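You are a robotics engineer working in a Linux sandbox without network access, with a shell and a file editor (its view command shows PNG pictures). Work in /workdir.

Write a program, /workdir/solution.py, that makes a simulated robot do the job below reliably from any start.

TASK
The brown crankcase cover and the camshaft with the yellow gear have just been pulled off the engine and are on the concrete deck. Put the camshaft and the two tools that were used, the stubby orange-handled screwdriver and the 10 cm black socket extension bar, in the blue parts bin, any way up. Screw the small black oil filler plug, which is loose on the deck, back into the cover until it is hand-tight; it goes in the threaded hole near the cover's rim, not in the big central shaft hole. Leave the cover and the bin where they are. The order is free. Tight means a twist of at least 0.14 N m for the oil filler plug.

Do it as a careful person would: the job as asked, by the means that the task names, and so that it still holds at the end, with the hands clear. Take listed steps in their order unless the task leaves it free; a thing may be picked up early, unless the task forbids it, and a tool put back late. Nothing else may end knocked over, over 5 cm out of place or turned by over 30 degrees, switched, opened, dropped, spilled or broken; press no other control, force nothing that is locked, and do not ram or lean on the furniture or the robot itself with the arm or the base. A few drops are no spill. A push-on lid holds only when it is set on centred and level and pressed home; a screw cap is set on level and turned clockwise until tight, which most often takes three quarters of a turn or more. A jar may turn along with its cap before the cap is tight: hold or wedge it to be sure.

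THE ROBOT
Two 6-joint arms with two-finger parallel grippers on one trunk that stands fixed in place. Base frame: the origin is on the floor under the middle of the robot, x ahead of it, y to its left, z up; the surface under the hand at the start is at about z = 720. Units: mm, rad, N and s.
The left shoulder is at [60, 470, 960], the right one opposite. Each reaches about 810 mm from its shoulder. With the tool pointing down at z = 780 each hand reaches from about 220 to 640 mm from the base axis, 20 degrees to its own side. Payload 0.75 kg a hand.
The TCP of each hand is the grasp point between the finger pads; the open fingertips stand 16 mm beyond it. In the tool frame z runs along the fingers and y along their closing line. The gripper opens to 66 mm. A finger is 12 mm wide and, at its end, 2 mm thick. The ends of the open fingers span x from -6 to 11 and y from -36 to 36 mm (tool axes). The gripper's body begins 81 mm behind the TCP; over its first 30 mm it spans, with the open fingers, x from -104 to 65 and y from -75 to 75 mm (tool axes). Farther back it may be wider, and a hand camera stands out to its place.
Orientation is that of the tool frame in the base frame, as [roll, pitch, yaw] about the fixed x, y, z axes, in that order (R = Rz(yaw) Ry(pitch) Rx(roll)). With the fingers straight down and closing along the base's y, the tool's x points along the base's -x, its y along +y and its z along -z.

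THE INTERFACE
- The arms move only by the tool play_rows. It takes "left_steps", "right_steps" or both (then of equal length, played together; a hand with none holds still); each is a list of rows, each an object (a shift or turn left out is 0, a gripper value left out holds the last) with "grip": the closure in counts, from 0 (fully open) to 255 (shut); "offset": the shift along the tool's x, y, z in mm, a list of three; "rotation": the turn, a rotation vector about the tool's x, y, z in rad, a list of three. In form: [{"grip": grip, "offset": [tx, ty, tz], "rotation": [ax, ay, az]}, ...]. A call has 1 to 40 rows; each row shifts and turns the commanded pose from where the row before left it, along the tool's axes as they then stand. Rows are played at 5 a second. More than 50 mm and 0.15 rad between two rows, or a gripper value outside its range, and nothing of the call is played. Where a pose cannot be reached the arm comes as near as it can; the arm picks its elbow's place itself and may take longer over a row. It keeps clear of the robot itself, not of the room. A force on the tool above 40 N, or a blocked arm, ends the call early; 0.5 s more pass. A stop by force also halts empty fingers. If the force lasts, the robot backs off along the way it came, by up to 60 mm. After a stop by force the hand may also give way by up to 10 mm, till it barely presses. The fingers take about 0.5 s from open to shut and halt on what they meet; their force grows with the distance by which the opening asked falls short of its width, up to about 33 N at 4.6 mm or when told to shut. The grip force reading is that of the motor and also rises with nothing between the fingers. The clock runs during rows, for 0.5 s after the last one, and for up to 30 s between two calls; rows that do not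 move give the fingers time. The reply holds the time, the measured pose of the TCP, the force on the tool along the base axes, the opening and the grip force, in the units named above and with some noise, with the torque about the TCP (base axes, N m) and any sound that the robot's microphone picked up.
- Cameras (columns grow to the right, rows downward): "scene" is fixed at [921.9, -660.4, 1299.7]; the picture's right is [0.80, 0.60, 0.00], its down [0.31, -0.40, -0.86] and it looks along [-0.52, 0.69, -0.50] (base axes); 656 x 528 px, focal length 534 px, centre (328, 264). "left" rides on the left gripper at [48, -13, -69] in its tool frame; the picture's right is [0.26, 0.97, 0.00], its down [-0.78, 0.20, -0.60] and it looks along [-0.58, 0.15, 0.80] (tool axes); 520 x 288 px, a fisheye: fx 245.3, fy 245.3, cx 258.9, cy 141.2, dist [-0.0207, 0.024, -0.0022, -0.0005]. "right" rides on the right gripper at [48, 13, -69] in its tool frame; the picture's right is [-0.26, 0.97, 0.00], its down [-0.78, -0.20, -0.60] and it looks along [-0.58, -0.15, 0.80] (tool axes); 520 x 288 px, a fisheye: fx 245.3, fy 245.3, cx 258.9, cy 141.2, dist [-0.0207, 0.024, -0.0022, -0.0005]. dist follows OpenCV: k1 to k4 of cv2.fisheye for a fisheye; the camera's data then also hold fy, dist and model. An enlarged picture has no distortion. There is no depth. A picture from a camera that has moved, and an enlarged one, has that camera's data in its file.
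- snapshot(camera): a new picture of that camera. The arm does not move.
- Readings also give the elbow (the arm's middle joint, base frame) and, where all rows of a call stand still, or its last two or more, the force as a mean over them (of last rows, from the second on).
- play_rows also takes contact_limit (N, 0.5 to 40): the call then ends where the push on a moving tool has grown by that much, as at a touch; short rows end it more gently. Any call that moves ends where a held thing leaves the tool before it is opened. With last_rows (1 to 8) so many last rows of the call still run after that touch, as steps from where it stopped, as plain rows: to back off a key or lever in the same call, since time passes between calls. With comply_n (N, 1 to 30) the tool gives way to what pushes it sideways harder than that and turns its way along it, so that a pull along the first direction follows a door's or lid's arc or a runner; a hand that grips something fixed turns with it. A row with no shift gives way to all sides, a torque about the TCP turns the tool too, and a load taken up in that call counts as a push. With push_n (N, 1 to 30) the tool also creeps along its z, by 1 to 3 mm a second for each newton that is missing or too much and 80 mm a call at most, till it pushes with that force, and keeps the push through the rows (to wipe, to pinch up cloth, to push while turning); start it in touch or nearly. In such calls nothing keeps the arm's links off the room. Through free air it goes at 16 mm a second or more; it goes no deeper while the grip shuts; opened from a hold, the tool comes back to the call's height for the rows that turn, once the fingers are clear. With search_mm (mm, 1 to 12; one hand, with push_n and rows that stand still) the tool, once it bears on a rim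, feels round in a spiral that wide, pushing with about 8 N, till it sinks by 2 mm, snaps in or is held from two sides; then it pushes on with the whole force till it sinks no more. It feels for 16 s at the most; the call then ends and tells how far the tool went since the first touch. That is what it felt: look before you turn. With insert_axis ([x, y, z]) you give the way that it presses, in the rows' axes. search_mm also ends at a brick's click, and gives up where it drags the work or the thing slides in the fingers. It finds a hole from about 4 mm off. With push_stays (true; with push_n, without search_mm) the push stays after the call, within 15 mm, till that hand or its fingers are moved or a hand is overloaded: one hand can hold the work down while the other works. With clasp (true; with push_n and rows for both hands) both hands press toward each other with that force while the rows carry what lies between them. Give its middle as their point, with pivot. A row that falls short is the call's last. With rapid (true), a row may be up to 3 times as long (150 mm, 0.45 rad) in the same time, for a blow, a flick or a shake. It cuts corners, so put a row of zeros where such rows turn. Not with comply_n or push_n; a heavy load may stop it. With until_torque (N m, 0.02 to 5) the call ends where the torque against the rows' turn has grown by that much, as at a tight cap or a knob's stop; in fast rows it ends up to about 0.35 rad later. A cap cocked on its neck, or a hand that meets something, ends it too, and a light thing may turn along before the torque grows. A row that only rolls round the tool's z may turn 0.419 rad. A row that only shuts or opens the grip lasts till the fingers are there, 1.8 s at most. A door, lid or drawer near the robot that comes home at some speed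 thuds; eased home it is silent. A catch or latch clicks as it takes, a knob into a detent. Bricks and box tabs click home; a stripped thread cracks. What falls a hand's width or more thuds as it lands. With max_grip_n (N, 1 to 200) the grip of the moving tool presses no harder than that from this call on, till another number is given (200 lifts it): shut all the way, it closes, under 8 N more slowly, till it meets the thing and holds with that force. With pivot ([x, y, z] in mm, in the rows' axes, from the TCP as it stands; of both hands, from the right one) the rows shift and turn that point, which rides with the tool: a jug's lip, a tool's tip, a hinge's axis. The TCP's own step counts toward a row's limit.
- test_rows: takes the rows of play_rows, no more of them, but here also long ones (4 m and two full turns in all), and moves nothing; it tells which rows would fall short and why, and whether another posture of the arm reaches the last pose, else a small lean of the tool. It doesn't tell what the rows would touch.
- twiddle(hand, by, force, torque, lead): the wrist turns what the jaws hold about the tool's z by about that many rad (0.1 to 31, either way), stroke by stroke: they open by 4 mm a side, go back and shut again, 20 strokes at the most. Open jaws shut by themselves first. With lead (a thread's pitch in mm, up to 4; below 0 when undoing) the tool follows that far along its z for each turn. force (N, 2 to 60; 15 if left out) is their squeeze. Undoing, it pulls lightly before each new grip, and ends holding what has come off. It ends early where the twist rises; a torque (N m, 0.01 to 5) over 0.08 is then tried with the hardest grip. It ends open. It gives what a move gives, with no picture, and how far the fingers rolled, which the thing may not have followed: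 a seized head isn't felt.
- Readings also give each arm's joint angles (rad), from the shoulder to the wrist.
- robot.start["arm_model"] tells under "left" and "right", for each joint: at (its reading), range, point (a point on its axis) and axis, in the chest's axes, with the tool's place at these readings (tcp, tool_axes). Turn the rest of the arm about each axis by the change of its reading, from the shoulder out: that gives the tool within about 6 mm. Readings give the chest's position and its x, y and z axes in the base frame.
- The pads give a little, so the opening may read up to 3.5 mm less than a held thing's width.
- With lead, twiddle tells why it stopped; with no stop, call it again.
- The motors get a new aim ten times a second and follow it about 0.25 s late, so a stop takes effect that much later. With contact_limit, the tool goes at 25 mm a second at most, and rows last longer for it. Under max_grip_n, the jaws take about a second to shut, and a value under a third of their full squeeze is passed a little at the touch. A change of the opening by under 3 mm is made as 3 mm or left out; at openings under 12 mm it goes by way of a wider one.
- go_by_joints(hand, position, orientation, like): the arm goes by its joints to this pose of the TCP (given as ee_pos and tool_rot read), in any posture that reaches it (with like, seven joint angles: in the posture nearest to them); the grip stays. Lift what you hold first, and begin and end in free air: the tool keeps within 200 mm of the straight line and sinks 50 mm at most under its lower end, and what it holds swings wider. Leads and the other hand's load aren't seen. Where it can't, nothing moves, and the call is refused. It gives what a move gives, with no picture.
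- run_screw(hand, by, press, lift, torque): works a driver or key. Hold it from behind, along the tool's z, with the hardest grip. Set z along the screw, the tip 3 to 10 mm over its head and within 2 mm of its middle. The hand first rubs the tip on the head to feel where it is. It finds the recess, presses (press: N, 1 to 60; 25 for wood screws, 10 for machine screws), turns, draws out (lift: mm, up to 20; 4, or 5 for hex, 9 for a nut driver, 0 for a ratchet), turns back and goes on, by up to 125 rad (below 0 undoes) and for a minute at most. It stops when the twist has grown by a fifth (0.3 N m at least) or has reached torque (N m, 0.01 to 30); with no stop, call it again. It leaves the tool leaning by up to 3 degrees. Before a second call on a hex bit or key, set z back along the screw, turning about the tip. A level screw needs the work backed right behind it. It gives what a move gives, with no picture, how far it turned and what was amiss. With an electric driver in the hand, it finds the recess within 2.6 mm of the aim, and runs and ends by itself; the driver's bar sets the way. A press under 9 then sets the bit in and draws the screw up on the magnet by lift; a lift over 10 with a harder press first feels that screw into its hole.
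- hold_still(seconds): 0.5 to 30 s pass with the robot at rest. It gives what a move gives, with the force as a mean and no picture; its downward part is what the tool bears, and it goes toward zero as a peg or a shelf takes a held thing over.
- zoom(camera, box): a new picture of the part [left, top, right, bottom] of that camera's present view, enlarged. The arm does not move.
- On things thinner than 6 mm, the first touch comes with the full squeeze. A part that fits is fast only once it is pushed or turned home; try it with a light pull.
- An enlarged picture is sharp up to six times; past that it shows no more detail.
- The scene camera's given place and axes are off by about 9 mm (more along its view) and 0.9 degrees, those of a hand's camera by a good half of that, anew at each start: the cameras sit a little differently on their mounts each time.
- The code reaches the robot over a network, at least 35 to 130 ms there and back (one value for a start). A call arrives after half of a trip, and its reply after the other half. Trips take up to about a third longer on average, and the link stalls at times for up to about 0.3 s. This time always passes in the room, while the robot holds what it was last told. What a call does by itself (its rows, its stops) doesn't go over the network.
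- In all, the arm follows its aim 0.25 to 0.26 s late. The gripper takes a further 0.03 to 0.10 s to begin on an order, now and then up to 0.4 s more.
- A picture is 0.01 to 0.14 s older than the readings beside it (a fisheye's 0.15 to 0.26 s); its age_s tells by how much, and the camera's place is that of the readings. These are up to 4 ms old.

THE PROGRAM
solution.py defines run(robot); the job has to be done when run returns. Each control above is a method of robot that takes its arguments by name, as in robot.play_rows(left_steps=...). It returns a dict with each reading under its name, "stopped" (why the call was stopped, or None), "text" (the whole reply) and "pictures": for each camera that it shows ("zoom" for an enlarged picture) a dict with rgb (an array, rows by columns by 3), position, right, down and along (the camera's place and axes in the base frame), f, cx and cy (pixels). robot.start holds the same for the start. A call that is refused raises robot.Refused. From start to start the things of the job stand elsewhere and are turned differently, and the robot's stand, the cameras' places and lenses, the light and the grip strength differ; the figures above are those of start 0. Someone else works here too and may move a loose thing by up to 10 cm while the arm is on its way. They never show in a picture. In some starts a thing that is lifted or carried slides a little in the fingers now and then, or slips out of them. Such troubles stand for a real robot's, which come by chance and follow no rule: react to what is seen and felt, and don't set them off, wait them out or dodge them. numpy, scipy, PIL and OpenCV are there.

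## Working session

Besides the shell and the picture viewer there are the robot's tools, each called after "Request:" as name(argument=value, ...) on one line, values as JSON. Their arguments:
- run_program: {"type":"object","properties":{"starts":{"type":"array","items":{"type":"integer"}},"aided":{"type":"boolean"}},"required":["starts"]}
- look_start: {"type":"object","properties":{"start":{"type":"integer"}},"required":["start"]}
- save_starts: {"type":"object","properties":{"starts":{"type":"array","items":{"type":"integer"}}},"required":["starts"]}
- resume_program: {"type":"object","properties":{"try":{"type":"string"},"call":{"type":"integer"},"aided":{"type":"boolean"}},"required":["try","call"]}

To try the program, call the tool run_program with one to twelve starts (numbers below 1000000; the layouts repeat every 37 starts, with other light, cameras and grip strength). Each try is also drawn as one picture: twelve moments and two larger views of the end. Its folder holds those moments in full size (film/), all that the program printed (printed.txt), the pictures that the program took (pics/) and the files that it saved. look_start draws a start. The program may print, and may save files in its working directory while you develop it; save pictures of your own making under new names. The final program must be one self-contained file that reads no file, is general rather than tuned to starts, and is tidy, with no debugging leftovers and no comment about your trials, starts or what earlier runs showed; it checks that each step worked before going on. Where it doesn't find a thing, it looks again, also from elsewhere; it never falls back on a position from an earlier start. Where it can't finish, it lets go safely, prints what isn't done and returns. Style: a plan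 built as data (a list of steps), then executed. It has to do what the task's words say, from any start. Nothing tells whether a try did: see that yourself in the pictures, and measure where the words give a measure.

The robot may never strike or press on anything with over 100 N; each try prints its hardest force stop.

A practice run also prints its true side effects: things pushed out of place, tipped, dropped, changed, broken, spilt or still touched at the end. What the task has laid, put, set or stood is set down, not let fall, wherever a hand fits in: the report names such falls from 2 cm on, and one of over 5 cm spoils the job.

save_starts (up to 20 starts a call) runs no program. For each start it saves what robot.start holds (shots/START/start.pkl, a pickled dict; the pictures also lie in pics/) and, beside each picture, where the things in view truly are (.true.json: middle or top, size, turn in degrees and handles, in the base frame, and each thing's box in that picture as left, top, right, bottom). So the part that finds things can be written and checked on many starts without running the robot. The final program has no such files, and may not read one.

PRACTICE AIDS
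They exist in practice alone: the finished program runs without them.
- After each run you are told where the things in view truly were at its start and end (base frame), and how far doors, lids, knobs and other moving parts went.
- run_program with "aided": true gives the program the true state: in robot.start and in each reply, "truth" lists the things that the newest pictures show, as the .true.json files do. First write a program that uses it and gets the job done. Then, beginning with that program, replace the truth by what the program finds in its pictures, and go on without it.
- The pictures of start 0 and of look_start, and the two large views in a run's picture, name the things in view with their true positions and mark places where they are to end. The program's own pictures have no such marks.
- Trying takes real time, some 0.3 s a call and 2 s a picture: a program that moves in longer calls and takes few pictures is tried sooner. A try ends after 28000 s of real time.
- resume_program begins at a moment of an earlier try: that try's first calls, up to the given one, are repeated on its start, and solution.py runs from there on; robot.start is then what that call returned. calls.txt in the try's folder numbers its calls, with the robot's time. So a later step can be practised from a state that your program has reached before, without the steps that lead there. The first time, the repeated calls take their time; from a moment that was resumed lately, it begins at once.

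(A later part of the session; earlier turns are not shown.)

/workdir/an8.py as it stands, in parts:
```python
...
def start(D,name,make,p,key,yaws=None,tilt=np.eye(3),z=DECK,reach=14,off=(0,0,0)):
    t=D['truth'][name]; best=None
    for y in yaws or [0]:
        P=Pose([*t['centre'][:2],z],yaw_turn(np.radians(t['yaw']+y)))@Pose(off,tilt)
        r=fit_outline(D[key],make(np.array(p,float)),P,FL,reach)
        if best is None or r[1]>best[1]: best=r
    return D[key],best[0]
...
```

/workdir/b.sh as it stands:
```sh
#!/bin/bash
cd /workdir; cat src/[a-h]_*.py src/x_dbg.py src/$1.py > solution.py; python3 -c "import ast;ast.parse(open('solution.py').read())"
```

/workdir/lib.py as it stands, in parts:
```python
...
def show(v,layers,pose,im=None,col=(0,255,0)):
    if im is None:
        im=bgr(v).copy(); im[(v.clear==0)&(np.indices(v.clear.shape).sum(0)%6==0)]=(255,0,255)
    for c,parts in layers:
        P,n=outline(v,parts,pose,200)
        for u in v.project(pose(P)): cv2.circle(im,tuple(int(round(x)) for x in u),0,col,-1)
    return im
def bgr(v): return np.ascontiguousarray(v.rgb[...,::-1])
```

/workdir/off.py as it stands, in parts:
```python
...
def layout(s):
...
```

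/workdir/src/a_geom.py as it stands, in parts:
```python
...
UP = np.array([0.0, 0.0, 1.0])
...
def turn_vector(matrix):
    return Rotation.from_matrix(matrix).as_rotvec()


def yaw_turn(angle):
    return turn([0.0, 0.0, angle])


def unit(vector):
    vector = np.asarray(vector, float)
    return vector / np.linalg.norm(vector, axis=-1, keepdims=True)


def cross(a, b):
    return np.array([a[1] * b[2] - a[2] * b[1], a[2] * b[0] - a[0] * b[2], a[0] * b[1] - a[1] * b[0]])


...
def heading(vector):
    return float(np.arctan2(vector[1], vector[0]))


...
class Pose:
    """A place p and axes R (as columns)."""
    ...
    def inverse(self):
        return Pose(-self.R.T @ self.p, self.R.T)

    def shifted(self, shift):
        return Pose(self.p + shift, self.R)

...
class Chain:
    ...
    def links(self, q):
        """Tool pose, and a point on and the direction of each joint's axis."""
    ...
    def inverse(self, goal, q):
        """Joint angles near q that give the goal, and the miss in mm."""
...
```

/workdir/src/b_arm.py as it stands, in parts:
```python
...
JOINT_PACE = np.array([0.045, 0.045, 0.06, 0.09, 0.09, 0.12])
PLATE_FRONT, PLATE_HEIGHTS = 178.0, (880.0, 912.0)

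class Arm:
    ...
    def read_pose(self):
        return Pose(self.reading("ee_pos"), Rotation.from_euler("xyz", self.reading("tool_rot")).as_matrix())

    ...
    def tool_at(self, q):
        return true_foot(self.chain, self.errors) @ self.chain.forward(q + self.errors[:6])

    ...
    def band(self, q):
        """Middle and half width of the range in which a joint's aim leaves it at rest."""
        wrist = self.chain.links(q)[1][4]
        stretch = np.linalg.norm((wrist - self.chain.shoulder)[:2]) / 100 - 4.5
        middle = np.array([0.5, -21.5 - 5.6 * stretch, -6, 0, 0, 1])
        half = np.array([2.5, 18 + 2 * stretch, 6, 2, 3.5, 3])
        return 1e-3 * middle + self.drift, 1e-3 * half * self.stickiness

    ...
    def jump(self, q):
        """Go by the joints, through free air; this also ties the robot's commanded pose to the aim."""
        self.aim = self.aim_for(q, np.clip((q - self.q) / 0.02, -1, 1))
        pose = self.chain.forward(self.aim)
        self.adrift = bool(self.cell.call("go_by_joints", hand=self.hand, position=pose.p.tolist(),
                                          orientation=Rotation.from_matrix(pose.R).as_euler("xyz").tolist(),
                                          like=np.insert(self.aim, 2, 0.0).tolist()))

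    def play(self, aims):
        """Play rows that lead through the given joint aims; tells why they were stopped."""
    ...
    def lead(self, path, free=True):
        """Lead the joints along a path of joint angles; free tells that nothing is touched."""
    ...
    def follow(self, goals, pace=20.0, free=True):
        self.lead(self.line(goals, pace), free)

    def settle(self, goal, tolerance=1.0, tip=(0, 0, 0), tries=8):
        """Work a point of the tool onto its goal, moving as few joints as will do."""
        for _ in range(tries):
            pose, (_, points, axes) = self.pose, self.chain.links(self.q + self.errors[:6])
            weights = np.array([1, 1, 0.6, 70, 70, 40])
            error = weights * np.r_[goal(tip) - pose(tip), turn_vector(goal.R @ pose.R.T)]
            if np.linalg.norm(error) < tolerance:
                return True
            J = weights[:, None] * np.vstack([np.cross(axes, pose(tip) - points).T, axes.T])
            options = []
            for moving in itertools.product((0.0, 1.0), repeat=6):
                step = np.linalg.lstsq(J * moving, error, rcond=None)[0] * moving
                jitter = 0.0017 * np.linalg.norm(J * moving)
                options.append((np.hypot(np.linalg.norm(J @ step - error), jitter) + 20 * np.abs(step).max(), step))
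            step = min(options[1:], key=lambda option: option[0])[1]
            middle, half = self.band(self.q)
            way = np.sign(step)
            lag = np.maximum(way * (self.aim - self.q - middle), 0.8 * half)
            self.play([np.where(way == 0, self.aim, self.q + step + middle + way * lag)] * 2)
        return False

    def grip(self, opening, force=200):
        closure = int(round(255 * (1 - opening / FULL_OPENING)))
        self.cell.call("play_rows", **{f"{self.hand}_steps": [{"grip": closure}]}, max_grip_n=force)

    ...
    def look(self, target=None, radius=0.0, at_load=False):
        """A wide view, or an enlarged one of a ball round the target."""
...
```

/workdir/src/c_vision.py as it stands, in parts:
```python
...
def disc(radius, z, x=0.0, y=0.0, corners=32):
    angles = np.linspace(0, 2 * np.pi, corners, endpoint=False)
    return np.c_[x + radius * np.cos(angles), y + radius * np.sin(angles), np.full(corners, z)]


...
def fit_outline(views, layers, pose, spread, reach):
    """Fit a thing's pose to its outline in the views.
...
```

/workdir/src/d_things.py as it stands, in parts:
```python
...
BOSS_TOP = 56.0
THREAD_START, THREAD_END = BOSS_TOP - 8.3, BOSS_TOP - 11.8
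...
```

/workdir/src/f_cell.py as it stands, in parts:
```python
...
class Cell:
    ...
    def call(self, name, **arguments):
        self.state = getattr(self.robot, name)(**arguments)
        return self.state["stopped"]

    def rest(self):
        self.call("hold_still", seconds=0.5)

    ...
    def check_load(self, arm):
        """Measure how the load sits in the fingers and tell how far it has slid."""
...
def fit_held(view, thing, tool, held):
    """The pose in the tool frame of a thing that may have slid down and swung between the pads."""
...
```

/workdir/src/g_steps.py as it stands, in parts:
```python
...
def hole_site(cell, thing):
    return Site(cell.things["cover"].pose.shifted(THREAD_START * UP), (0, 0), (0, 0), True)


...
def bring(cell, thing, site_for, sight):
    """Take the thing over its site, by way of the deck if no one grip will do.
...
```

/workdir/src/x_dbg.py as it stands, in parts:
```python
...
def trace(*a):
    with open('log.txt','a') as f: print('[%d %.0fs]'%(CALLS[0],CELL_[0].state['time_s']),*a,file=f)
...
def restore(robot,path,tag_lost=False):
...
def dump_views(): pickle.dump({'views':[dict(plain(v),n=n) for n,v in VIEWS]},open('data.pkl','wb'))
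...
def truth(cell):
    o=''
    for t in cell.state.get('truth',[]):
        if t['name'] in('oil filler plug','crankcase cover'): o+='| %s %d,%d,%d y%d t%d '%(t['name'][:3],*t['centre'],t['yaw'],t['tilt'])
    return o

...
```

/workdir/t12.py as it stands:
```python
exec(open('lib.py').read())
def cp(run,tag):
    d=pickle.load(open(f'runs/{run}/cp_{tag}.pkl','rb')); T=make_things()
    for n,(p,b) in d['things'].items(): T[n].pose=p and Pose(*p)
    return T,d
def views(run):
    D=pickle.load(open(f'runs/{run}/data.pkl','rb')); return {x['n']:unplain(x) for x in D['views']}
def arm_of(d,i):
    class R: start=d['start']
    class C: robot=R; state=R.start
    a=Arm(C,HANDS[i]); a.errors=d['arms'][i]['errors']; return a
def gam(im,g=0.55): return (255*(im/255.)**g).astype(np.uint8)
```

```bash
cd /workdir && export OMP_NUM_THREADS=1 OPENBLAS_NUM_THREADS=1 && cat > t13.py <<'E'
exec(open('t12.py').read())
import json
exec(open('off.py').read().split("lean=lambda")[0].split("\n",1)[1])
run='017_start1'
T,d=cp(run,3); V=views(run); A,TT=layout(1)
for n in T: print(n,T[n].pose.p,TT[n].pose.p, np.degrees(heading(T[n].pose.R[:,0])),np.degrees(heading(TT[n].pose.R[:,0])))
print([k for k in V if 215<k<365])
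cover=T['cover']
hv=[V[k] for k in V if 229<k<239]
pose,share=fit_outline(hv,cover.layers[:1],cover.pose,[5,5,1,1e-4,1e-4,1e-4],4); print(pose.p,share)
for v in hv: print(v.pose.p-pose(54.6*UP), v.f)
ims=[gam(show(v,cover.layers[:1],pose)) for v in hv]
ims+=[gam(bgr(V[k])) for k in (229,241,244,252,261,273)]
cv2.imwrite('v/a.png',np.vstack([np.hstack(ims[i:i+3]) for i in (0,3,6)]))
E
python3 t13.py
```

```text
cover [ 524.  -107.1  721.4] [ 524.8 -109.3  720. ] -149.57822064869592 -149.8
bin [557.9 162.2 721.2] [559. 164. 720.] 66.87165311861378 67.0
camshaft [526.8 177.  723.8] [260. 213. 720.] 12.875139738836532 -158.0
screwdriver [578.6 160.5 739.1] [371.8 208.5 733.7] 105.37408313475099 97.0
bar [576.  158.4 731.6] [260.9  -9.5 726.5] -125.62677383746178 152.7
plug [ 548.  -290.6  720.6] [ 458.9 -326.1  720. ] 0.5916359044320939 0.0
[220, 229, 232, 235, 238, 241, 244, 252, 261, 273, 278, 287, 292, 295, 298, 301, 304, 310, 323, 335, 341, 357, 360, 363]
[ 525.4 -106.1  719.4] 1.0
[-62.3 -15.4 156.4] 1032.7
[ 20.7   7.7 166.3] 1025.2
[ 20.4 -74.5 157.6] 1212.4
```

View /workdir/v/a.png

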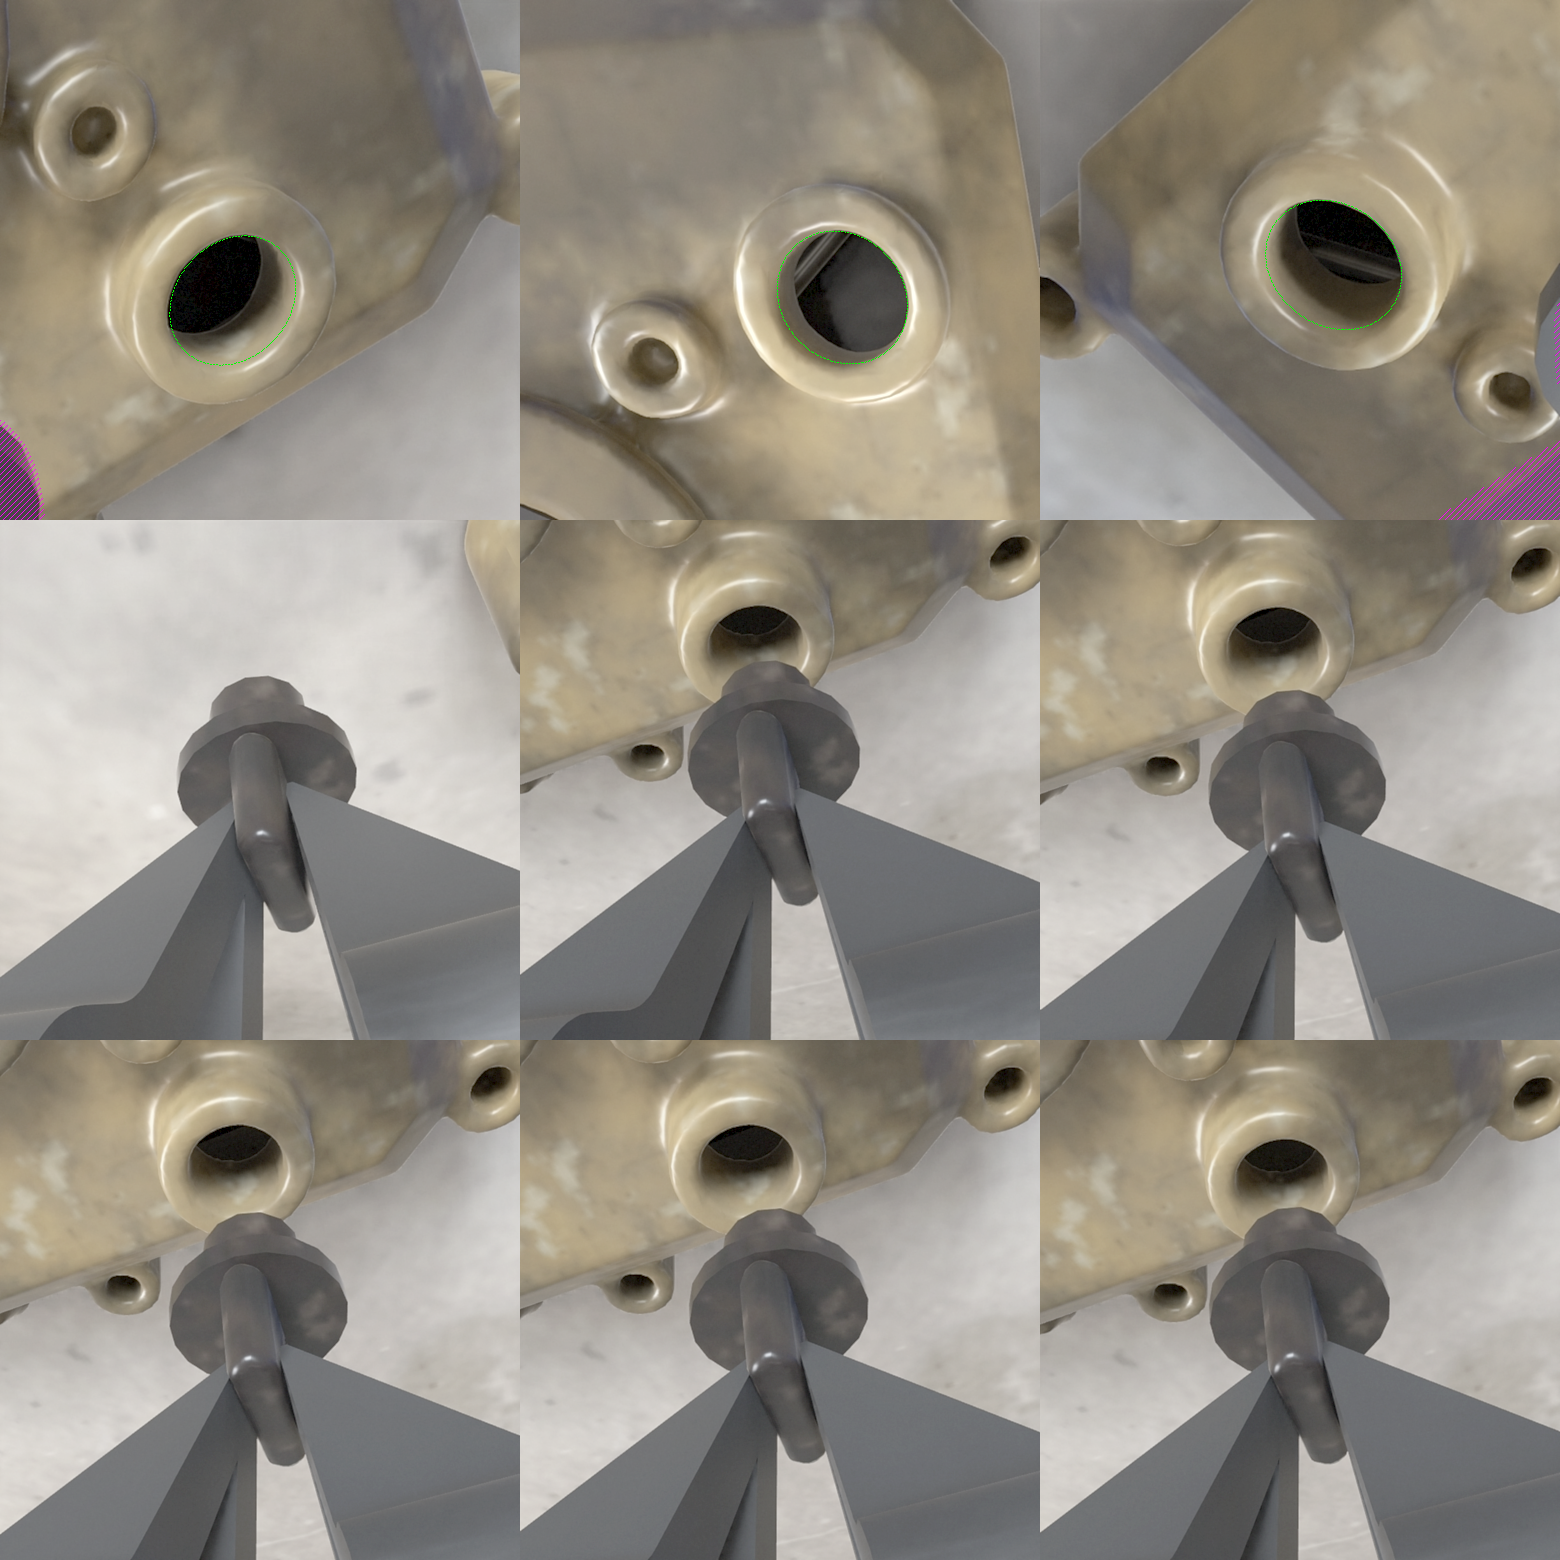

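```bash
cd /workdir && export OMP_NUM_THREADS=1 OPENBLAS_NUM_THREADS=1 && cat > t13.py <<'E'
exec(open('t12.py').read())
for run,hk,ks in (('017_start1',(229,239),(241,244,252,261,273,278,287)),('017_start0',(202,212),(214,227,240))):
    T,d=cp(run,3); V=views(run); a=arm_of(d,1)
    cover=T['cover']; plug=T['plug']
    hv=[V[k] for k in V if hk[0]<k<hk[1]]
    pose,share=fit_outline(hv,cover.layers[:1],cover.pose,[5,5,1,1e-4,1e-4,1e-4],4); print(pose.p,share)
    for v in hv:
        p2,s2=fit_outline([v],cover.layers[:1],pose,[5,5,0.01,1e-4,1e-4,1e-4],4); print('  single',p2.p-pose.p,s2, v.pose.p-pose(54.6*UP))
    for k in ks:
        v=V[k]; tool=a.tool_at(v.q)
        p2,s2=fit_outline([v],cover.layers[:1],pose,[5,5,0.01,1e-4,1e-4,1e-4],4)
        p4,s4=fit_outline(hv+[v],cover.layers[:1],pose,[5,5,3,1e-4,1e-4,1e-4],4)
        best=max((fit_outline([v],plug.layers,Pose(tool([14,1.5,z]),yaw_turn(heading(tool.R[:,0]))),[5,5,5,0.1,0.1,0.1],5) for z in (36,40,44)),key=lambda f:f[1])
        print(k,'hole',p2.p-pose.p,round(s2,2),'joint',p4.p-pose.p,'cam',v.pose.p-pose(54.6*UP),'plug foot',best[0].p-pose(56*UP),tool.inverse()(best[0].p),np.degrees(best[0].R[:2,2]),round(best[1],2))
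E
python3 t13.py
```

```text
[ 525.4 -106.1  719.4] 1.0
  single [-0.2 -0.3  0. ] 1.0 [-62.3 -15.4 156.4]
  single [ 0.1  0.1 -0. ] 1.0 [ 20.7   7.7 166.3]
  single [0.  0.1 0. ] 1.0 [ 20.4 -74.5 157.6]
241 hole [ 0.1 -0.2  0. ] 1.0 joint [ 0.  -0.1  0. ] cam [-77.8  25.4 111.2] plug foot [ 0.8  0.4 13.5] [14.9  1.6 43. ] [-0.3  0.3] 0.93
244 hole [-0.  -0.3  0. ] 1.0 joint [ 0.  -0.1 -0. ] cam [-76.3  23.8 118.7] plug foot [ 1.7  0.2 20. ] [15.4  1.5 42.7] [0.2 0.4] 0.98
252 hole [ 0.4 -0.1  0. ] 1.0 joint [ 0.1 -0.1  0.3] cam [-76.3  23.7 120.9] plug foot [ 1.6  0.4 22.2] [14.8  1.5 42.9] [0.3 0.5] 0.98
261 hole [ 0.4 -0.5  0. ] 1.0 joint [ 0.1 -0.2  0.4] cam [-75.9  25.4 120.5] plug foot [ 2.   2.  21.7] [14.7  1.3 42.9] [0.3 0.6] 1.0
273 hole [ 0.  -0.4  0. ] 1.0 joint [ 0.  -0.1  0. ] cam [-80.2  24.5 121.1] plug foot [-2.8  0.7 22.2] [15.3  1.  42.6] [0.7 0.6] 0.98
278 hole [ 0.2 -0.3  0. ] 1.0 joint [ 0.  -0.1  0.1] cam [-77.2  26.6 121.2] plug foot [ 0.2  3.  22.2] [15.1  1.3 42.9] [0.8 0.6] 0.98
287 hole [ 0.4 -0.2  0. ] 1.0 joint [ 0.1 -0.1  0.3] cam [-77.5  21.5 120.9] plug foot [ 0.3 -2.4 22.3] [15.   0.9 42.9] [0.7 1.1] 0.95
[ 530.6 -216.7  718.6] 0.9690265486725663
  single [ 0.  -0.1  0. ] 0.9634146341463414 [-36.8 -57.6 132.5]
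  single [-0.2 -0.1  0. ] 0.9629629629629629 [-49.1  19.3 139.1]
  single [ 0.2  0.1 -0. ] 1.0 [ 17.2 -11.4 148.9]
214 hole [-0.2 -0.2  0. ] 1.0 joint [-0.1 -0.1  0.1] cam [-13.9  68.1 101.8] plug foot [ 2.3  0.1 20.3] [13.7  1.2 37.8] [-1.1  2.8] 0.85
227 hole [-0.  -0.2  0. ] 1.0 joint [-0.  -0.1  0.1] cam [-15.7  68.2 104.3] plug foot [-0.   0.6 23.4] [13.7  1.2 37.2] [-0.6  2.8] 0.88
240 hole [ 0.1 -0.   0. ] 1.0 joint [ 0.  -0.  -0.1] cam [-14.6  67.1 103.7] plug foot [ 1.1 -0.5 22.5] [13.9  1.2 37.6] [-0.3  2.8] 0.87
```

```bash
cd /workdir && cat src/x_exp7.py; grep -n -E "^ *(189|215|216|248|249) " runs/017_start1/calls.txt | cut -c1-200; head -5 runs/017_start1/calls.txt | cut -c1-200; ls runs/017_start1 runs/017_start1/film
```

```text
def run(robot):
    s=14 if robot.start['right_ee_pos'][0]>625 else 6
    cell=restore(robot,f'/workdir/runs/013_start{s}/cp_in.pkl'); arm=cell.arms[1]; plug=cell.things['plug']; plug.pose=Pose(plug.pose.p)
    try:
        arm.held=arm.pose.inverse()@cell.things['cover'].pose.shifted(THREAD_START*UP)
        let_go(cell,arm,arm.pose,hole_site(cell,plug)); sight_plug(cell,arm); screw_plug(cell)
    except Exception: traceback.print_exc(file=__import__('sys').stdout)
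    dump_views()
189:189 284.1 s play_rows
215:215 332.4 s zoom
216:216 339.2 s play_rows
248:248 392.2 s play_rows
249:249 394.6 s play_rows
1 1.0 s go_by_joints
2 2.4 s go_by_joints
3 3.5 s hold_still
4 3.6 s zoom
5 3.8 s zoom
runs/017_start1:
calls.txt
cp_0.pkl
cp_1.pkl
cp_2.pkl
cp_3.pkl
cp_4.pkl
cp_5.pkl
cp_6.pkl
data.pkl
film
film.png
log.txt
pics
printed.txt
solution.py

runs/017_start1/film:
00_0s.png
01_35s.png
02_119s.png
03_172s.png
04_244s.png
05_349s.png
06_549s.png
07_758s.png
08_940s.png
09_1101s.png
10_1357s.png
11_1529s.png
```

```bash
cd /workdir && cat > src/x_exp8.py <<'E'
def run(robot):
    s=1 if robot.start['time_s']<360 else 0
    cell=restore(robot,f'/workdir/runs/017_start{s}/cp_3.pkl'); plug=cell.things['plug']
    try:
        arm, place = bring(cell, plug, hole_site, sight_hole)
        site, lead_in = hole_site(cell, plug), BOSS_TOP - THREAD_START
        for ahead, aside in ((0, 0), (2.5, 0), (-2.5, 0), (0, 2.5), (0, -2.5)):
            offset = yaw_turn(heading(place.R[:, 2])) @ (ahead, aside, 0)
            place = place.shifted(site.spot.p + offset - place(arm.held.p))
            above = place.shifted((lead_in + 3) * UP)
            arm.follow([above], pace=6)
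            arm.settle(above, 0.9, arm.held.p)
            trace("above", arm.pose(arm.held.p) - site.spot.p, truth(cell))
            down = arm.read_pose().R.T @ -UP
            t=cell.state['time_s']
            cell.call("play_rows", **{f"{arm.hand}_steps": [{}] * 10}, push_n=4, search_mm=4, insert_axis=down.tolist())
            trace("in", arm.pose(arm.held.p) - site.spot.p, truth(cell), cell.state['time_s']-t, cell.state['text'][:900])
            arm.look(arm.pose(arm.held(plug.middle)), plug.radius + 15, at_load=True)
            arm.aim=arm.q
            arm.follow([arm.pose.shifted(25*UP)],pace=5,free=False)
            arm.jump(arm.q)
            arm.follow([place.shifted(30 * UP)], pace=6)
            cell.check_load(arm)
    except Exception: traceback.print_exc(file=__import__('sys').stdout)
    dump_views()
E
./b.sh x_exp8
```

```text
(no output)
```

Request:
resume_program(try="017_start1", call=215, aided=true)

```text
start 1: the program ran to its end; ended at 504 s after 75 calls; force stops 0; side effects: oil plug is still touched; picture: runs/018_start1/film.png
truly, at the start (base frame, mm): camshaft middle [260.0, 213.0, 793.0], turned -158.0 degrees; parts bin top [559.0, 164.0, 724.0], turned 67.0 degrees; stubby screwdriver middle [371.0, 215.0, 734.0], turned 97.0 degrees; parts bin middle [559.0, 164.0, 782.0], turned 67.0 degrees; extension bar middle [260.0, -9.0, 729.0], turned -66.0 degrees; crankcase cover middle [448.0, -145.0, 748.0], turned 178.0 degrees
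truly, at the end (base frame, mm): camshaft middle [529.0, 179.0, 797.0], turned -62.0 degrees; parts bin top [559.0, 164.0, 724.0], turned 67.0 degrees; stubby screwdriver middle [594.0, 169.0, 748.0], turned 112.0 degrees; parts bin middle [559.0, 164.0, 782.0], turned 67.0 degrees; extension bar middle [579.0, 155.0, 733.0], turned 9.0 degrees; crankcase cover middle [444.0, -149.0, 748.0], turned 178.0 degrees; oil filler plug middle [527.0, -109.0, 813.0], turned -8.0 degrees; plaster flake middle [354.0, 609.0, 721.0], turned -40.0 degrees
```

```bash
cd /workdir; cut -c1-1100 runs/018_start1/log.txt; cat runs/018_start1/printed.txt
```

```text
[220 347s] confirm plug 0.99 0.5
[223 351s] at grasp right [-0.8  0.2 -0.6] lean 23.0
[227 355s] held plug 1.0 slid 1.8 w 5.9 [13.   1.  36.3]
[236 375s] hole 0.99 [ 1.2  0.9 -2.2]
[239 384s] held plug 0.85 slid 6.6 w 5.8 [15.   1.5 42.4]
[242 387s] held plug 0.98 slid 0.7 w 5.8 [14.7  1.4 43. ]
[245 390s] above [-0.7  0.4 10.9] | cra 448,-145,748 y178 t0 | oil 527,-105,795 y-7 t0 
[246 397s] STOPPED play_rows stopped in row 10 (right hand): it sank and bears again, or is held from two sides; the commanded pose is now the measured one
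[246 397s] in [-2.2 -2.6  2. ] | cra 446,-146,748 y178 t0 | oil 525,-108,786 y-7 t0  6.300000000000011 time_s: 396.6
left_ee_pos: [300.0, 430.7, 1011.7]
left_tool_rot: [-3.131, 0.023, -3.135]
left_ft_force: [3.9, -0.6, 4.0]
left_mean force: [2.28, -0.2, -0.23]
left_moment: [0.03, 0.41, -0.01]
left_grip_width: 26.1
left_grasp_force: 0.0
left_joint angles: [0.157, -0.384, 0.0, 2.119, 0.007, 1.384, 0.161]
left_elbow: [3.0, 479.1, 1260.2]
right_ee_pos: [521.7, -109.1, 811.9]
right_tool_rot: [3.122, 0.368, 2.946]
right_ft_force: [8.7, 9.6, 3.2]
right_mean force: [1.34, 1.74, 8.41]
right_moment: [-0.28, 0.22, -0.19]
right_grip_width: 5.8
right_grasp_force: 31.1
right_joint angles: [0.759, 0.838, 0.0, 1.136, -0.351, 0.962, 1.122]
right_elbow: [251.0, -289.0, 1115.9]
right joints allow a turn about the tool's z of: [1.92, -4.189]
the right tool went since the first touch: [-2.3, -3.0, -8.6]
chest position: [0.0, 0.1, 960.1]
chest axes: [[1.0, 0.0, 0.0002], [0.0, 1.0, 0.0], [-0.0002, 0.0, 1.0]]
st
[252 402s] held plug 0.98 slid 0.3 w 5.8 [14.9  1.4 43.1]
[253 404s] above [ 2.6  0.1 11.6] | cra 446,-146,748 y178 t0 | oil 530,-105,796 y-7 t1 
[254 421s] in [ 2.5  3.5 10.4] | cra 446,-146,748 y178 t0 | oil 530,-102,795 y-7 t2  17.400000000000034 time_s: 421.3
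left_ee_pos: [299.7, 430.5, 1011.1]
left_tool_rot: [-3.131, 0.025, -3.136]
left_ft_force: [1.4, 0.1, -0.4]
left_mean force: [1.6, 0.09, 0.85]
left_moment: [0.02, 0.1, -0.03]
left_grip_width: 26.1
left_grasp_force: 0.0
left_joint angles: [0.157, -0.386, 0.0, 2.122, 0.007, 1.381, 0.161]
left_elbow: [3.0, 479.1, 1260.2]
right_ee_pos: [526.3, -104.1, 820.5]
right_tool_rot: [3.095, 0.37, 2.93]
right_ft_force: [-14.4, -11.1, 9.0]
right_mean force: [0.24, 0.82, 8.63]
right_moment: [0.25, -0.32, 0.2]
right_grip_width: 5.9
right_grasp_force: 30.2
right_joint angles: [0.757, 0.838, 0.0, 1.11, -0.335, 0.967, 1.119]
right_elbow: [251.1, -290.0, 1117.0]
right joints allow a turn about the tool's z of: [1.92, -4.014]
the right tool went since the first touch: [-1.3, 2.9, -0.2]
chest position: [-0.1, 0.2, 960.1]
chest axes: [[1.0, 0.0, 0.0002], [0.0, 1.0, -0.0001], [-0.0002, 0.0001, 1.0]]
[260 426s] held plug 1.0 slid 0.8 w 5.8 [14.3  1.8 42.9]
[262 429s] above [-2.4  0.3 10.6] | cra 446,-146,748 y178 t0 | oil 525,-105,794 y-7 t1 
[263 443s] STOPPED play_rows stopped in row 10 (right hand): it sank and bears again, or is held from two sides; the commanded pose is now the measured one
[263 443s] in [-3.  -3.4  2. ] | cra 444,-148,748 y178 t0 | oil 524,-110,786 y-7 t0  14.200000000000045 time_s: 443.1
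left_ee_pos: [299.7, 430.5, 1011.2]
left_tool_rot: [-3.131, 0.025, -3.136]
left_ft_force: [0.2, 0.2, -0.2]
left_mean force: [0.8, -0.06, 0.07]
left_moment: [-0.02, 0.01, -0.02]
left_grip_width: 26.1
left_grasp_force: 0.1
left_joint angles: [0.159, -0.387, 0.0, 2.124, 0.007, 1.379, 0.162]
left_elbow: [3.0, 479.1, 1260.2]
right_ee_pos: [519.8, -111.2, 811.7]
right_tool_rot: [3.1, 0.38, 2.939]
right_ft_force: [-4.5, -5.0, -1.0]
right_mean force: [2.56, 2.93, 8.74]
right_moment: [0.24, -0.22, 0.16]
right_grip_width: 5.8
right_grasp_force: 31.5
right_joint angles: [0.759, 0.813, 0.0, 1.192, -0.363, 0.909, 1.143]
right_elbow: [248.0, -292.1, 1123.0]
right joints allow a turn about the tool's z of: [1.92, -4.189]
the right tool went since the first touch: [-1.5, -4.7, -8.7]
chest position: [0.0, 0.1, 960.1]
chest axes: [[1.0, 0.0, 0.0001], [0.0, 1.0, 0.0], [-0.0001, 0.0, 1.0]]
sto
[269 448s] held plug 0.98 slid 1.2 w 5.8 [15.1  1.3 43.3]
[272 452s] above [ 0.3  1.9 11. ] | cra 444,-149,748 y178 t0 | oil 528,-103,796 y-8 t2 
[273 470s] in [0.9 3.4 9.5] | cra 444,-149,748 y178 t0 | oil 529,-102,795 y-8 t2  17.69999999999999 time_s: 469.8
left_ee_pos: [299.7, 430.5, 1011.3]
left_tool_rot: [-3.131, 0.026, -3.136]
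left_ft_force: [-0.1, -0.3, -0.1]
left_mean force: [0.49, -0.06, -0.04]
left_moment: [0.02, -0.02, -0.02]
left_grip_width: 26.1
left_grasp_force: 0.0
left_joint angles: [0.159, -0.387, 0.0, 2.124, 0.007, 1.379, 0.162]
left_elbow: [1.9, 479.0, 1259.8]
right_ee_pos: [524.8, -104.4, 819.9]
right_tool_rot: [3.088, 0.37, 2.925]
right_ft_force: [-1.6, 2.6, 6.9]
right_mean force: [-0.15, 0.7, 8.42]
right_moment: [0.27, -0.11, 0.06]
right_grip_width: 5.8
right_grasp_force: 30.9
right_joint angles: [0.757, 0.829, 0.0, 1.126, -0.335, 0.953, 1.127]
right_elbow: [250.0, -289.9, 1118.9]
right joints allow a turn about the tool's z of: [1.92, -4.189]
the right tool went since the first touch: [-0.9, -0.5, -0.5]
chest position: [0.0, 0.2, 960.1]
chest axes: [[1.0, 0.0, 0.0002], [0.0, 1.0, -0.0001], [-0.0002, 0.0001
[279 475s] held plug 1.0 slid 1.1 w 5.8 [14.4  1.5 42.6]
[283 480s] above [-0.2 -2.5 11.1] | cra 444,-149,748 y178 t0 | oil 527,-108,795 y-8 t1 
[284 499s] in [ 8.5 11.4 10.2] | cra 444,-149,748 y178 t0 | oil 535,-95,795 y-8 t2  18.80000000000001 time_s: 498.7
left_ee_pos: [299.7, 430.5, 1011.4]
left_tool_rot: [-3.131, 0.026, -3.136]
left_ft_force: [-0.3, 0.3, 0.1]
left_mean force: [0.27, -0.02, -0.04]
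left_moment: [0.02, 0.01, -0.02]
left_grip_width: 26.1
left_grasp_force: 0.1
left_joint angles: [0.159, -0.387, 0.0, 2.124, 0.007, 1.379, 0.162]
left_elbow: [1.9, 479.0, 1259.8]
right_ee_pos: [530.6, -97.3, 819.5]
right_tool_rot: [3.067, 0.396, 2.911]
right_ft_force: [8.4, 4.2, 10.1]
right_mean force: [0.44, 1.02, 8.08]
right_moment: [-0.49, 0.28, -0.13]
right_grip_width: 5.9
right_grasp_force: 31.1
right_joint angles: [0.764, 0.848, 0.0, 1.1, -0.356, 0.935, 1.154]
right_elbow: [251.0, -287.0, 1113.9]
right joints allow a turn about the tool's z of: [1.92, -4.189]
the right tool went since the first touch: [0.1, 6.1, -0.5]
chest position: [0.0, 0.1, 960.1]
chest axes: [[1.0, 0.0, 0.0002], [0.0, 1.0, 0.0], [-0.0002, 0.0, 1.0]]
[290 504s] held plug 1.0 slid 0.9 w 5.8 [13.8  1.4 42. ]
```

```bash
cd /workdir && export OMP_NUM_THREADS=1 OPENBLAS_NUM_THREADS=1 && cat > t13.py <<'E'
exec(open('t12.py').read())
run='018_start1'
T,d=cp('017_start1',3); V=views(run); a=arm_of(d,1); print(list(V))
cover=T['cover']; plug=T['plug']
hv=[V[k] for k in V if 227<k<237]
pose,share=fit_outline(hv,cover.layers[:1],cover.pose,[5,5,1,1e-4,1e-4,1e-4],4); print(pose.p,share)
ims=[]
for k in (242,247,252,255,264,269):
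    v=V[k]; tool=a.tool_at(v.q)
    p2,s2=fit_outline([v],cover.layers[:1],pose,[5,5,0.01,1e-4,1e-4,1e-4],4)
    best=max((fit_outline([v],plug.layers,Pose(tool([14,1.5,z]),yaw_turn(heading(tool.R[:,0]))),[5,5,5,0.1,0.1,0.1],5) for z in (40,44)),key=lambda f:f[1])
    print(k,'hole',p2.p-pose.p,round(s2,2),'plug foot',best[0].p-pose(56*UP),tool.inverse()(best[0].p),np.degrees(best[0].R[:2,2]),round(best[1],2))
    im=gam(show(v,plug.layers,best[0])); show(v,[('x',[disc(9,54.6)]),('x',[disc(14.5,54)])],pose,im,(0,0,255)); ims.append(im)
cv2.imwrite('v/a.png',np.vstack([np.hstack(ims[i:i+3]) for i in (0,3)]))
E
python3 t13.py
```

```text
[220, 227, 230, 233, 236, 239, 242, 247, 252, 255, 260, 264, 269, 274, 279, 285, 290]
[ 525.2 -106.2  719.2] 0.9917355371900827
242 hole [ 0.5 -0.4  0. ] 1.0 plug foot [ 0.7 -0.1 20.3] [14.7  1.4 43.1] [-0.2  0.2] 0.98
247 hole [-1.8 -2.5  0. ] 0.57 plug foot [-1.9 -1.9 -6.4] [14.6  2.  43.1] [-0.5  0.1] 0.84
252 hole [-1.7 -1.8  0. ] 1.0 plug foot [ 0.3  0.1 21.3] [15.1  1.4 43. ] [0.5 0.4] 0.98
255 hole [-1.1 -1.9  0. ] 0.89 plug foot [2.7 4.1 2.3] [14.7  1.9 42.9] [ 0.1 -1.1] 0.79
264 hole [-2.9 -3.5 -0. ] 0.52 plug foot [-3.  -3.7 -6.6] [14.4  1.3 43.2] [-1.2  0.3] 0.85
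269 hole [-3.6 -5.4  0. ] 1.0 plug foot [-3.9 -0.4 19.3] [15.2  1.2 43.2] [1.1 0.5] 0.98
```

View /workdir/v/a.png

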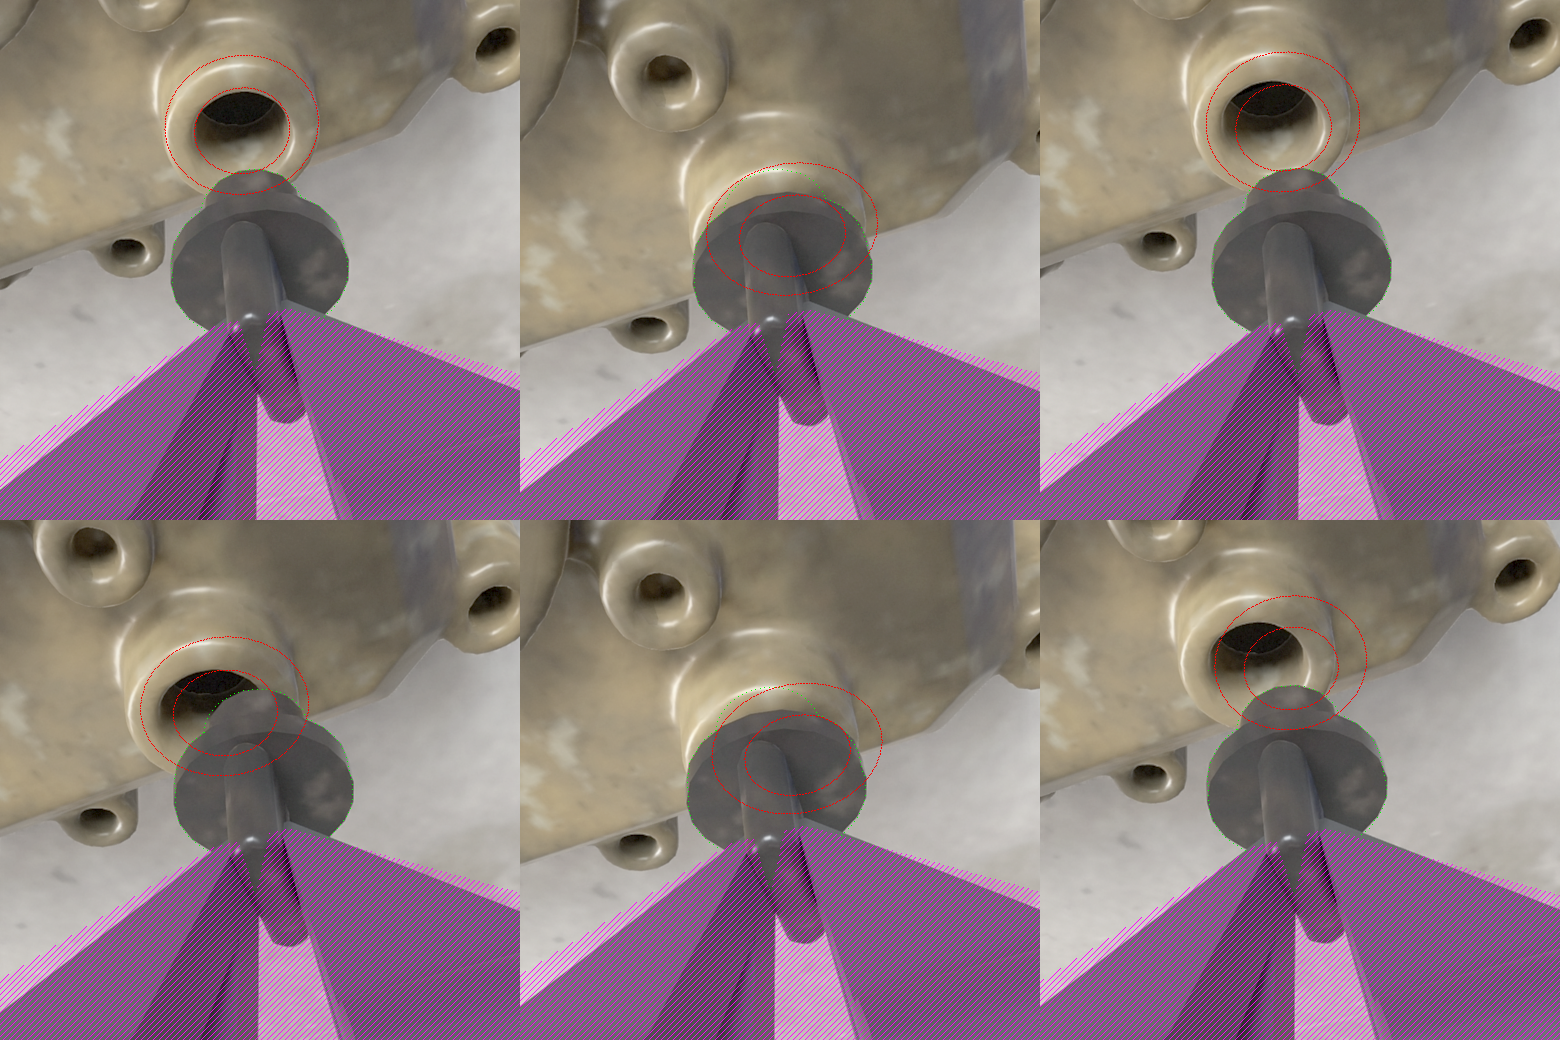

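```bash
cd /workdir
python3 - <<'E'
import re
s=open('src/b_arm.py').read()
old=s[s.index("    def settle("):s.index("    def grip(")]
new='''    def settle(self, goal, tolerance=1.0, tip=(0, 0, 0), tries=8, weights=SETTLING):
        """Work a point of the tool onto its goal, moving as few joints as will do."""
        for _ in range(tries):
            pose, (_, points, axes) = self.pose, self.chain.links(self.q + self.errors[:6])
            error = weights @ np.r_[goal(tip) - pose(tip), turn_vector(goal.R @ pose.R.T)]
            if np.linalg.norm(error) < tolerance:
                return
            J = weights @ np.vstack([np.cross(axes, pose(tip) - points).T, axes.T])
            options = []
            for moving in itertools.product((0.0, 1.0), repeat=6):
                step = np.linalg.lstsq(J * moving, error, rcond=None)[0] * moving
                jitter = 0.0017 * np.linalg.norm(J * moving)
                options.append((np.hypot(np.linalg.norm(J @ step - error), jitter) + 20 * np.abs(step).max(), step))
            step = min(options[1:], key=lambda option: option[0])[1]
            middle, half = self.band(self.q)
            way = np.sign(step)
            lag = np.maximum(way * (self.aim - self.q - middle), 0.8 * half)
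            self.play([np.where(way == 0, self.aim, self.q + step + middle + way * lag)] * 2)
            trace("   settle", error, 1e3 * step)

    def sinking(self, point):
        """How a point that rides with the tool moves, in mm per rad, as the shoulder is lowered."""
        _, points, axes = self.chain.links(self.q + self.errors[:6])
        return cross(axes[1], point - points[1])

    def sink(self, point, depth):
        """Lower a point by the shoulder alone; the other joints stay put, so its way is exact."""
        angles = np.linspace(0, depth, int(abs(depth)) + 2)[1:] / -self.sinking(point)[2]
        self.lead([self.q + angle * np.eye(6)[1] for angle in angles], free=False)

'''
s=s.replace(old,new).replace("PLATE_FRONT, PLATE_HEIGHTS =","SETTLING = np.diag([1, 1, 0.6, 70, 70, 40])\nPLATE_FRONT, PLATE_HEIGHTS =")
open('src/b_arm.py','w').write(s)
E
cat > src/x_exp9.py <<'E'
np.set_printoptions(precision=2)
def run(robot):
    s=1 if robot.start['time_s']<360 else 0
    cell=restore(robot,f'/workdir/runs/017_start{s}/cp_3.pkl'); plug=cell.things['plug']; cover=cell.things['cover']
    try:
        arm, place = bring(cell, plug, hole_site, sight_hole)
        for ahead, aside in [(0, 0),(-1,0),(1,0),(0,1),(0,-1),(-2,0),(-1,1),(-1,-1),(1,1),(1,-1),(0,2),(0,-2),(2,0),(-3,0),(-.5,.5),(-.5,-.5)]:
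            cell.rest()
            view = arm.look(arm.pose(arm.held(plug.middle)), plug.radius + 25, at_load=True)
            held, share = fit_held(view, plug, arm.pose, arm.held)
            plug.pose, arm.held = plug.pose @ arm.held.inverse() @ held, held
            pose, s2 = fit_outline([view], cover.layers[:1], cover.pose, [3, 3, 0.01, 1e-4, 1e-4, 1e-4], 4)
            trace('seen', round(share,2), held.p, round(s2,2), pose.p-cover.pose.p)
            if s2>0.7: cover.pose=pose
            F=yaw_turn(heading(place.R[:, 2]))
            rim = cover.pose((BOSS_TOP+1.5)*UP)
            way = unit(arm.sinking(rim))
            above = place.shifted(rim + F @ (ahead, aside, 0) + 4 * way / way[2] - place(held.p))
            arm.follow([above], pace=5)
            W = np.diag([1, 1, 1, 15, 15, 5.]); W[:3, :3] -= 0.88 * np.outer(way, way)
            arm.settle(above, 0.35, held.p, 12, W)
            foot = arm.pose(held.p); crossing = foot + way * (rim[2] - foot[2]) / way[2] - rim
            h = foot[2] - rim[2]
            arm.sink(foot, h + 5)
            trace("PECK", (ahead, aside), "from", round(h,1), "crossing", F.T @ crossing, "in", F.T @ (arm.pose(held.p) - rim), 'tilt', np.degrees((arm.pose@held).R[:2,2]), truth(cell))
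            arm.sink(foot, -5)
            arm.follow([place.shifted(30 * UP)], pace=6)
    except Exception: traceback.print_exc(file=__import__('sys').stdout)
    dump_views()
E
./b.sh x_exp9
```

```text
(no output)
```

Request:
resume_program(try="017_start1", call=215, aided=true)

```text
start 1: the program ran to its end; ended at 646 s after 241 calls; force stops 0; side effects: oil plug is still touched; picture: runs/019_start1/film.png
truly, at the start (base frame, mm): camshaft middle [260.0, 213.0, 793.0], turned -158.0 degrees; parts bin top [559.0, 164.0, 724.0], turned 67.0 degrees; stubby screwdriver middle [371.0, 215.0, 734.0], turned 97.0 degrees; parts bin middle [559.0, 164.0, 782.0], turned 67.0 degrees; extension bar middle [260.0, -9.0, 729.0], turned -66.0 degrees; crankcase cover middle [448.0, -145.0, 748.0], turned 178.0 degrees
truly, at the end (base frame, mm): camshaft middle [529.0, 179.0, 797.0], turned -62.0 degrees; stubby screwdriver middle [594.0, 169.0, 748.0], turned 112.0 degrees; parts bin middle [559.0, 164.0, 782.0], turned 67.0 degrees; extension bar middle [579.0, 155.0, 733.0], turned 9.0 degrees; crankcase cover middle [448.0, -145.0, 748.0], turned 178.0 degrees; oil filler plug middle [530.0, -106.0, 812.0], turned -8.0 degrees
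```

Request:
resume_program(try="017_start0", call=189, aided=true)

```text
start 0: the program ran to its end; ended at 721 s after 249 calls; force stops 0; side effects: oil plug is still touched; stubby screwdriver was let fall 3 cm into its place; extension bar was let fall 3 cm into its place; picture: runs/020_start0/film.png
truly, at the start (base frame, mm): camshaft middle [335.0, 174.0, 793.0], turned 13.0 degrees; parts bin top [689.0, 204.0, 724.0], turned 7.0 degrees; stubby screwdriver middle [507.0, 376.0, 734.0], turned -1.0 degrees; parts bin middle [689.0, 204.0, 782.0], turned 7.0 degrees; extension bar middle [362.0, -99.0, 729.0], turned -177.0 degrees; crankcase cover middle [593.0, -159.0, 748.0], turned 15.0 degrees
truly, at the end (base frame, mm): camshaft middle [688.0, 206.0, 797.0], turned 103.0 degrees; parts bin top [688.0, 204.0, 724.0], turned 7.0 degrees; stubby screwdriver middle [671.0, 235.0, 737.0], turned -164.0 degrees; parts bin middle [688.0, 204.0, 782.0], turned 7.0 degrees; extension bar middle [707.0, 187.0, 733.0], turned -21.0 degrees; crankcase cover middle [593.0, -159.0, 748.0], turned 15.0 degrees; oil filler plug middle [531.0, -221.0, 814.0], turned -63.0 degrees; plaster flake middle [404.0, 559.0, 721.0], turned -40.0 degrees
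```

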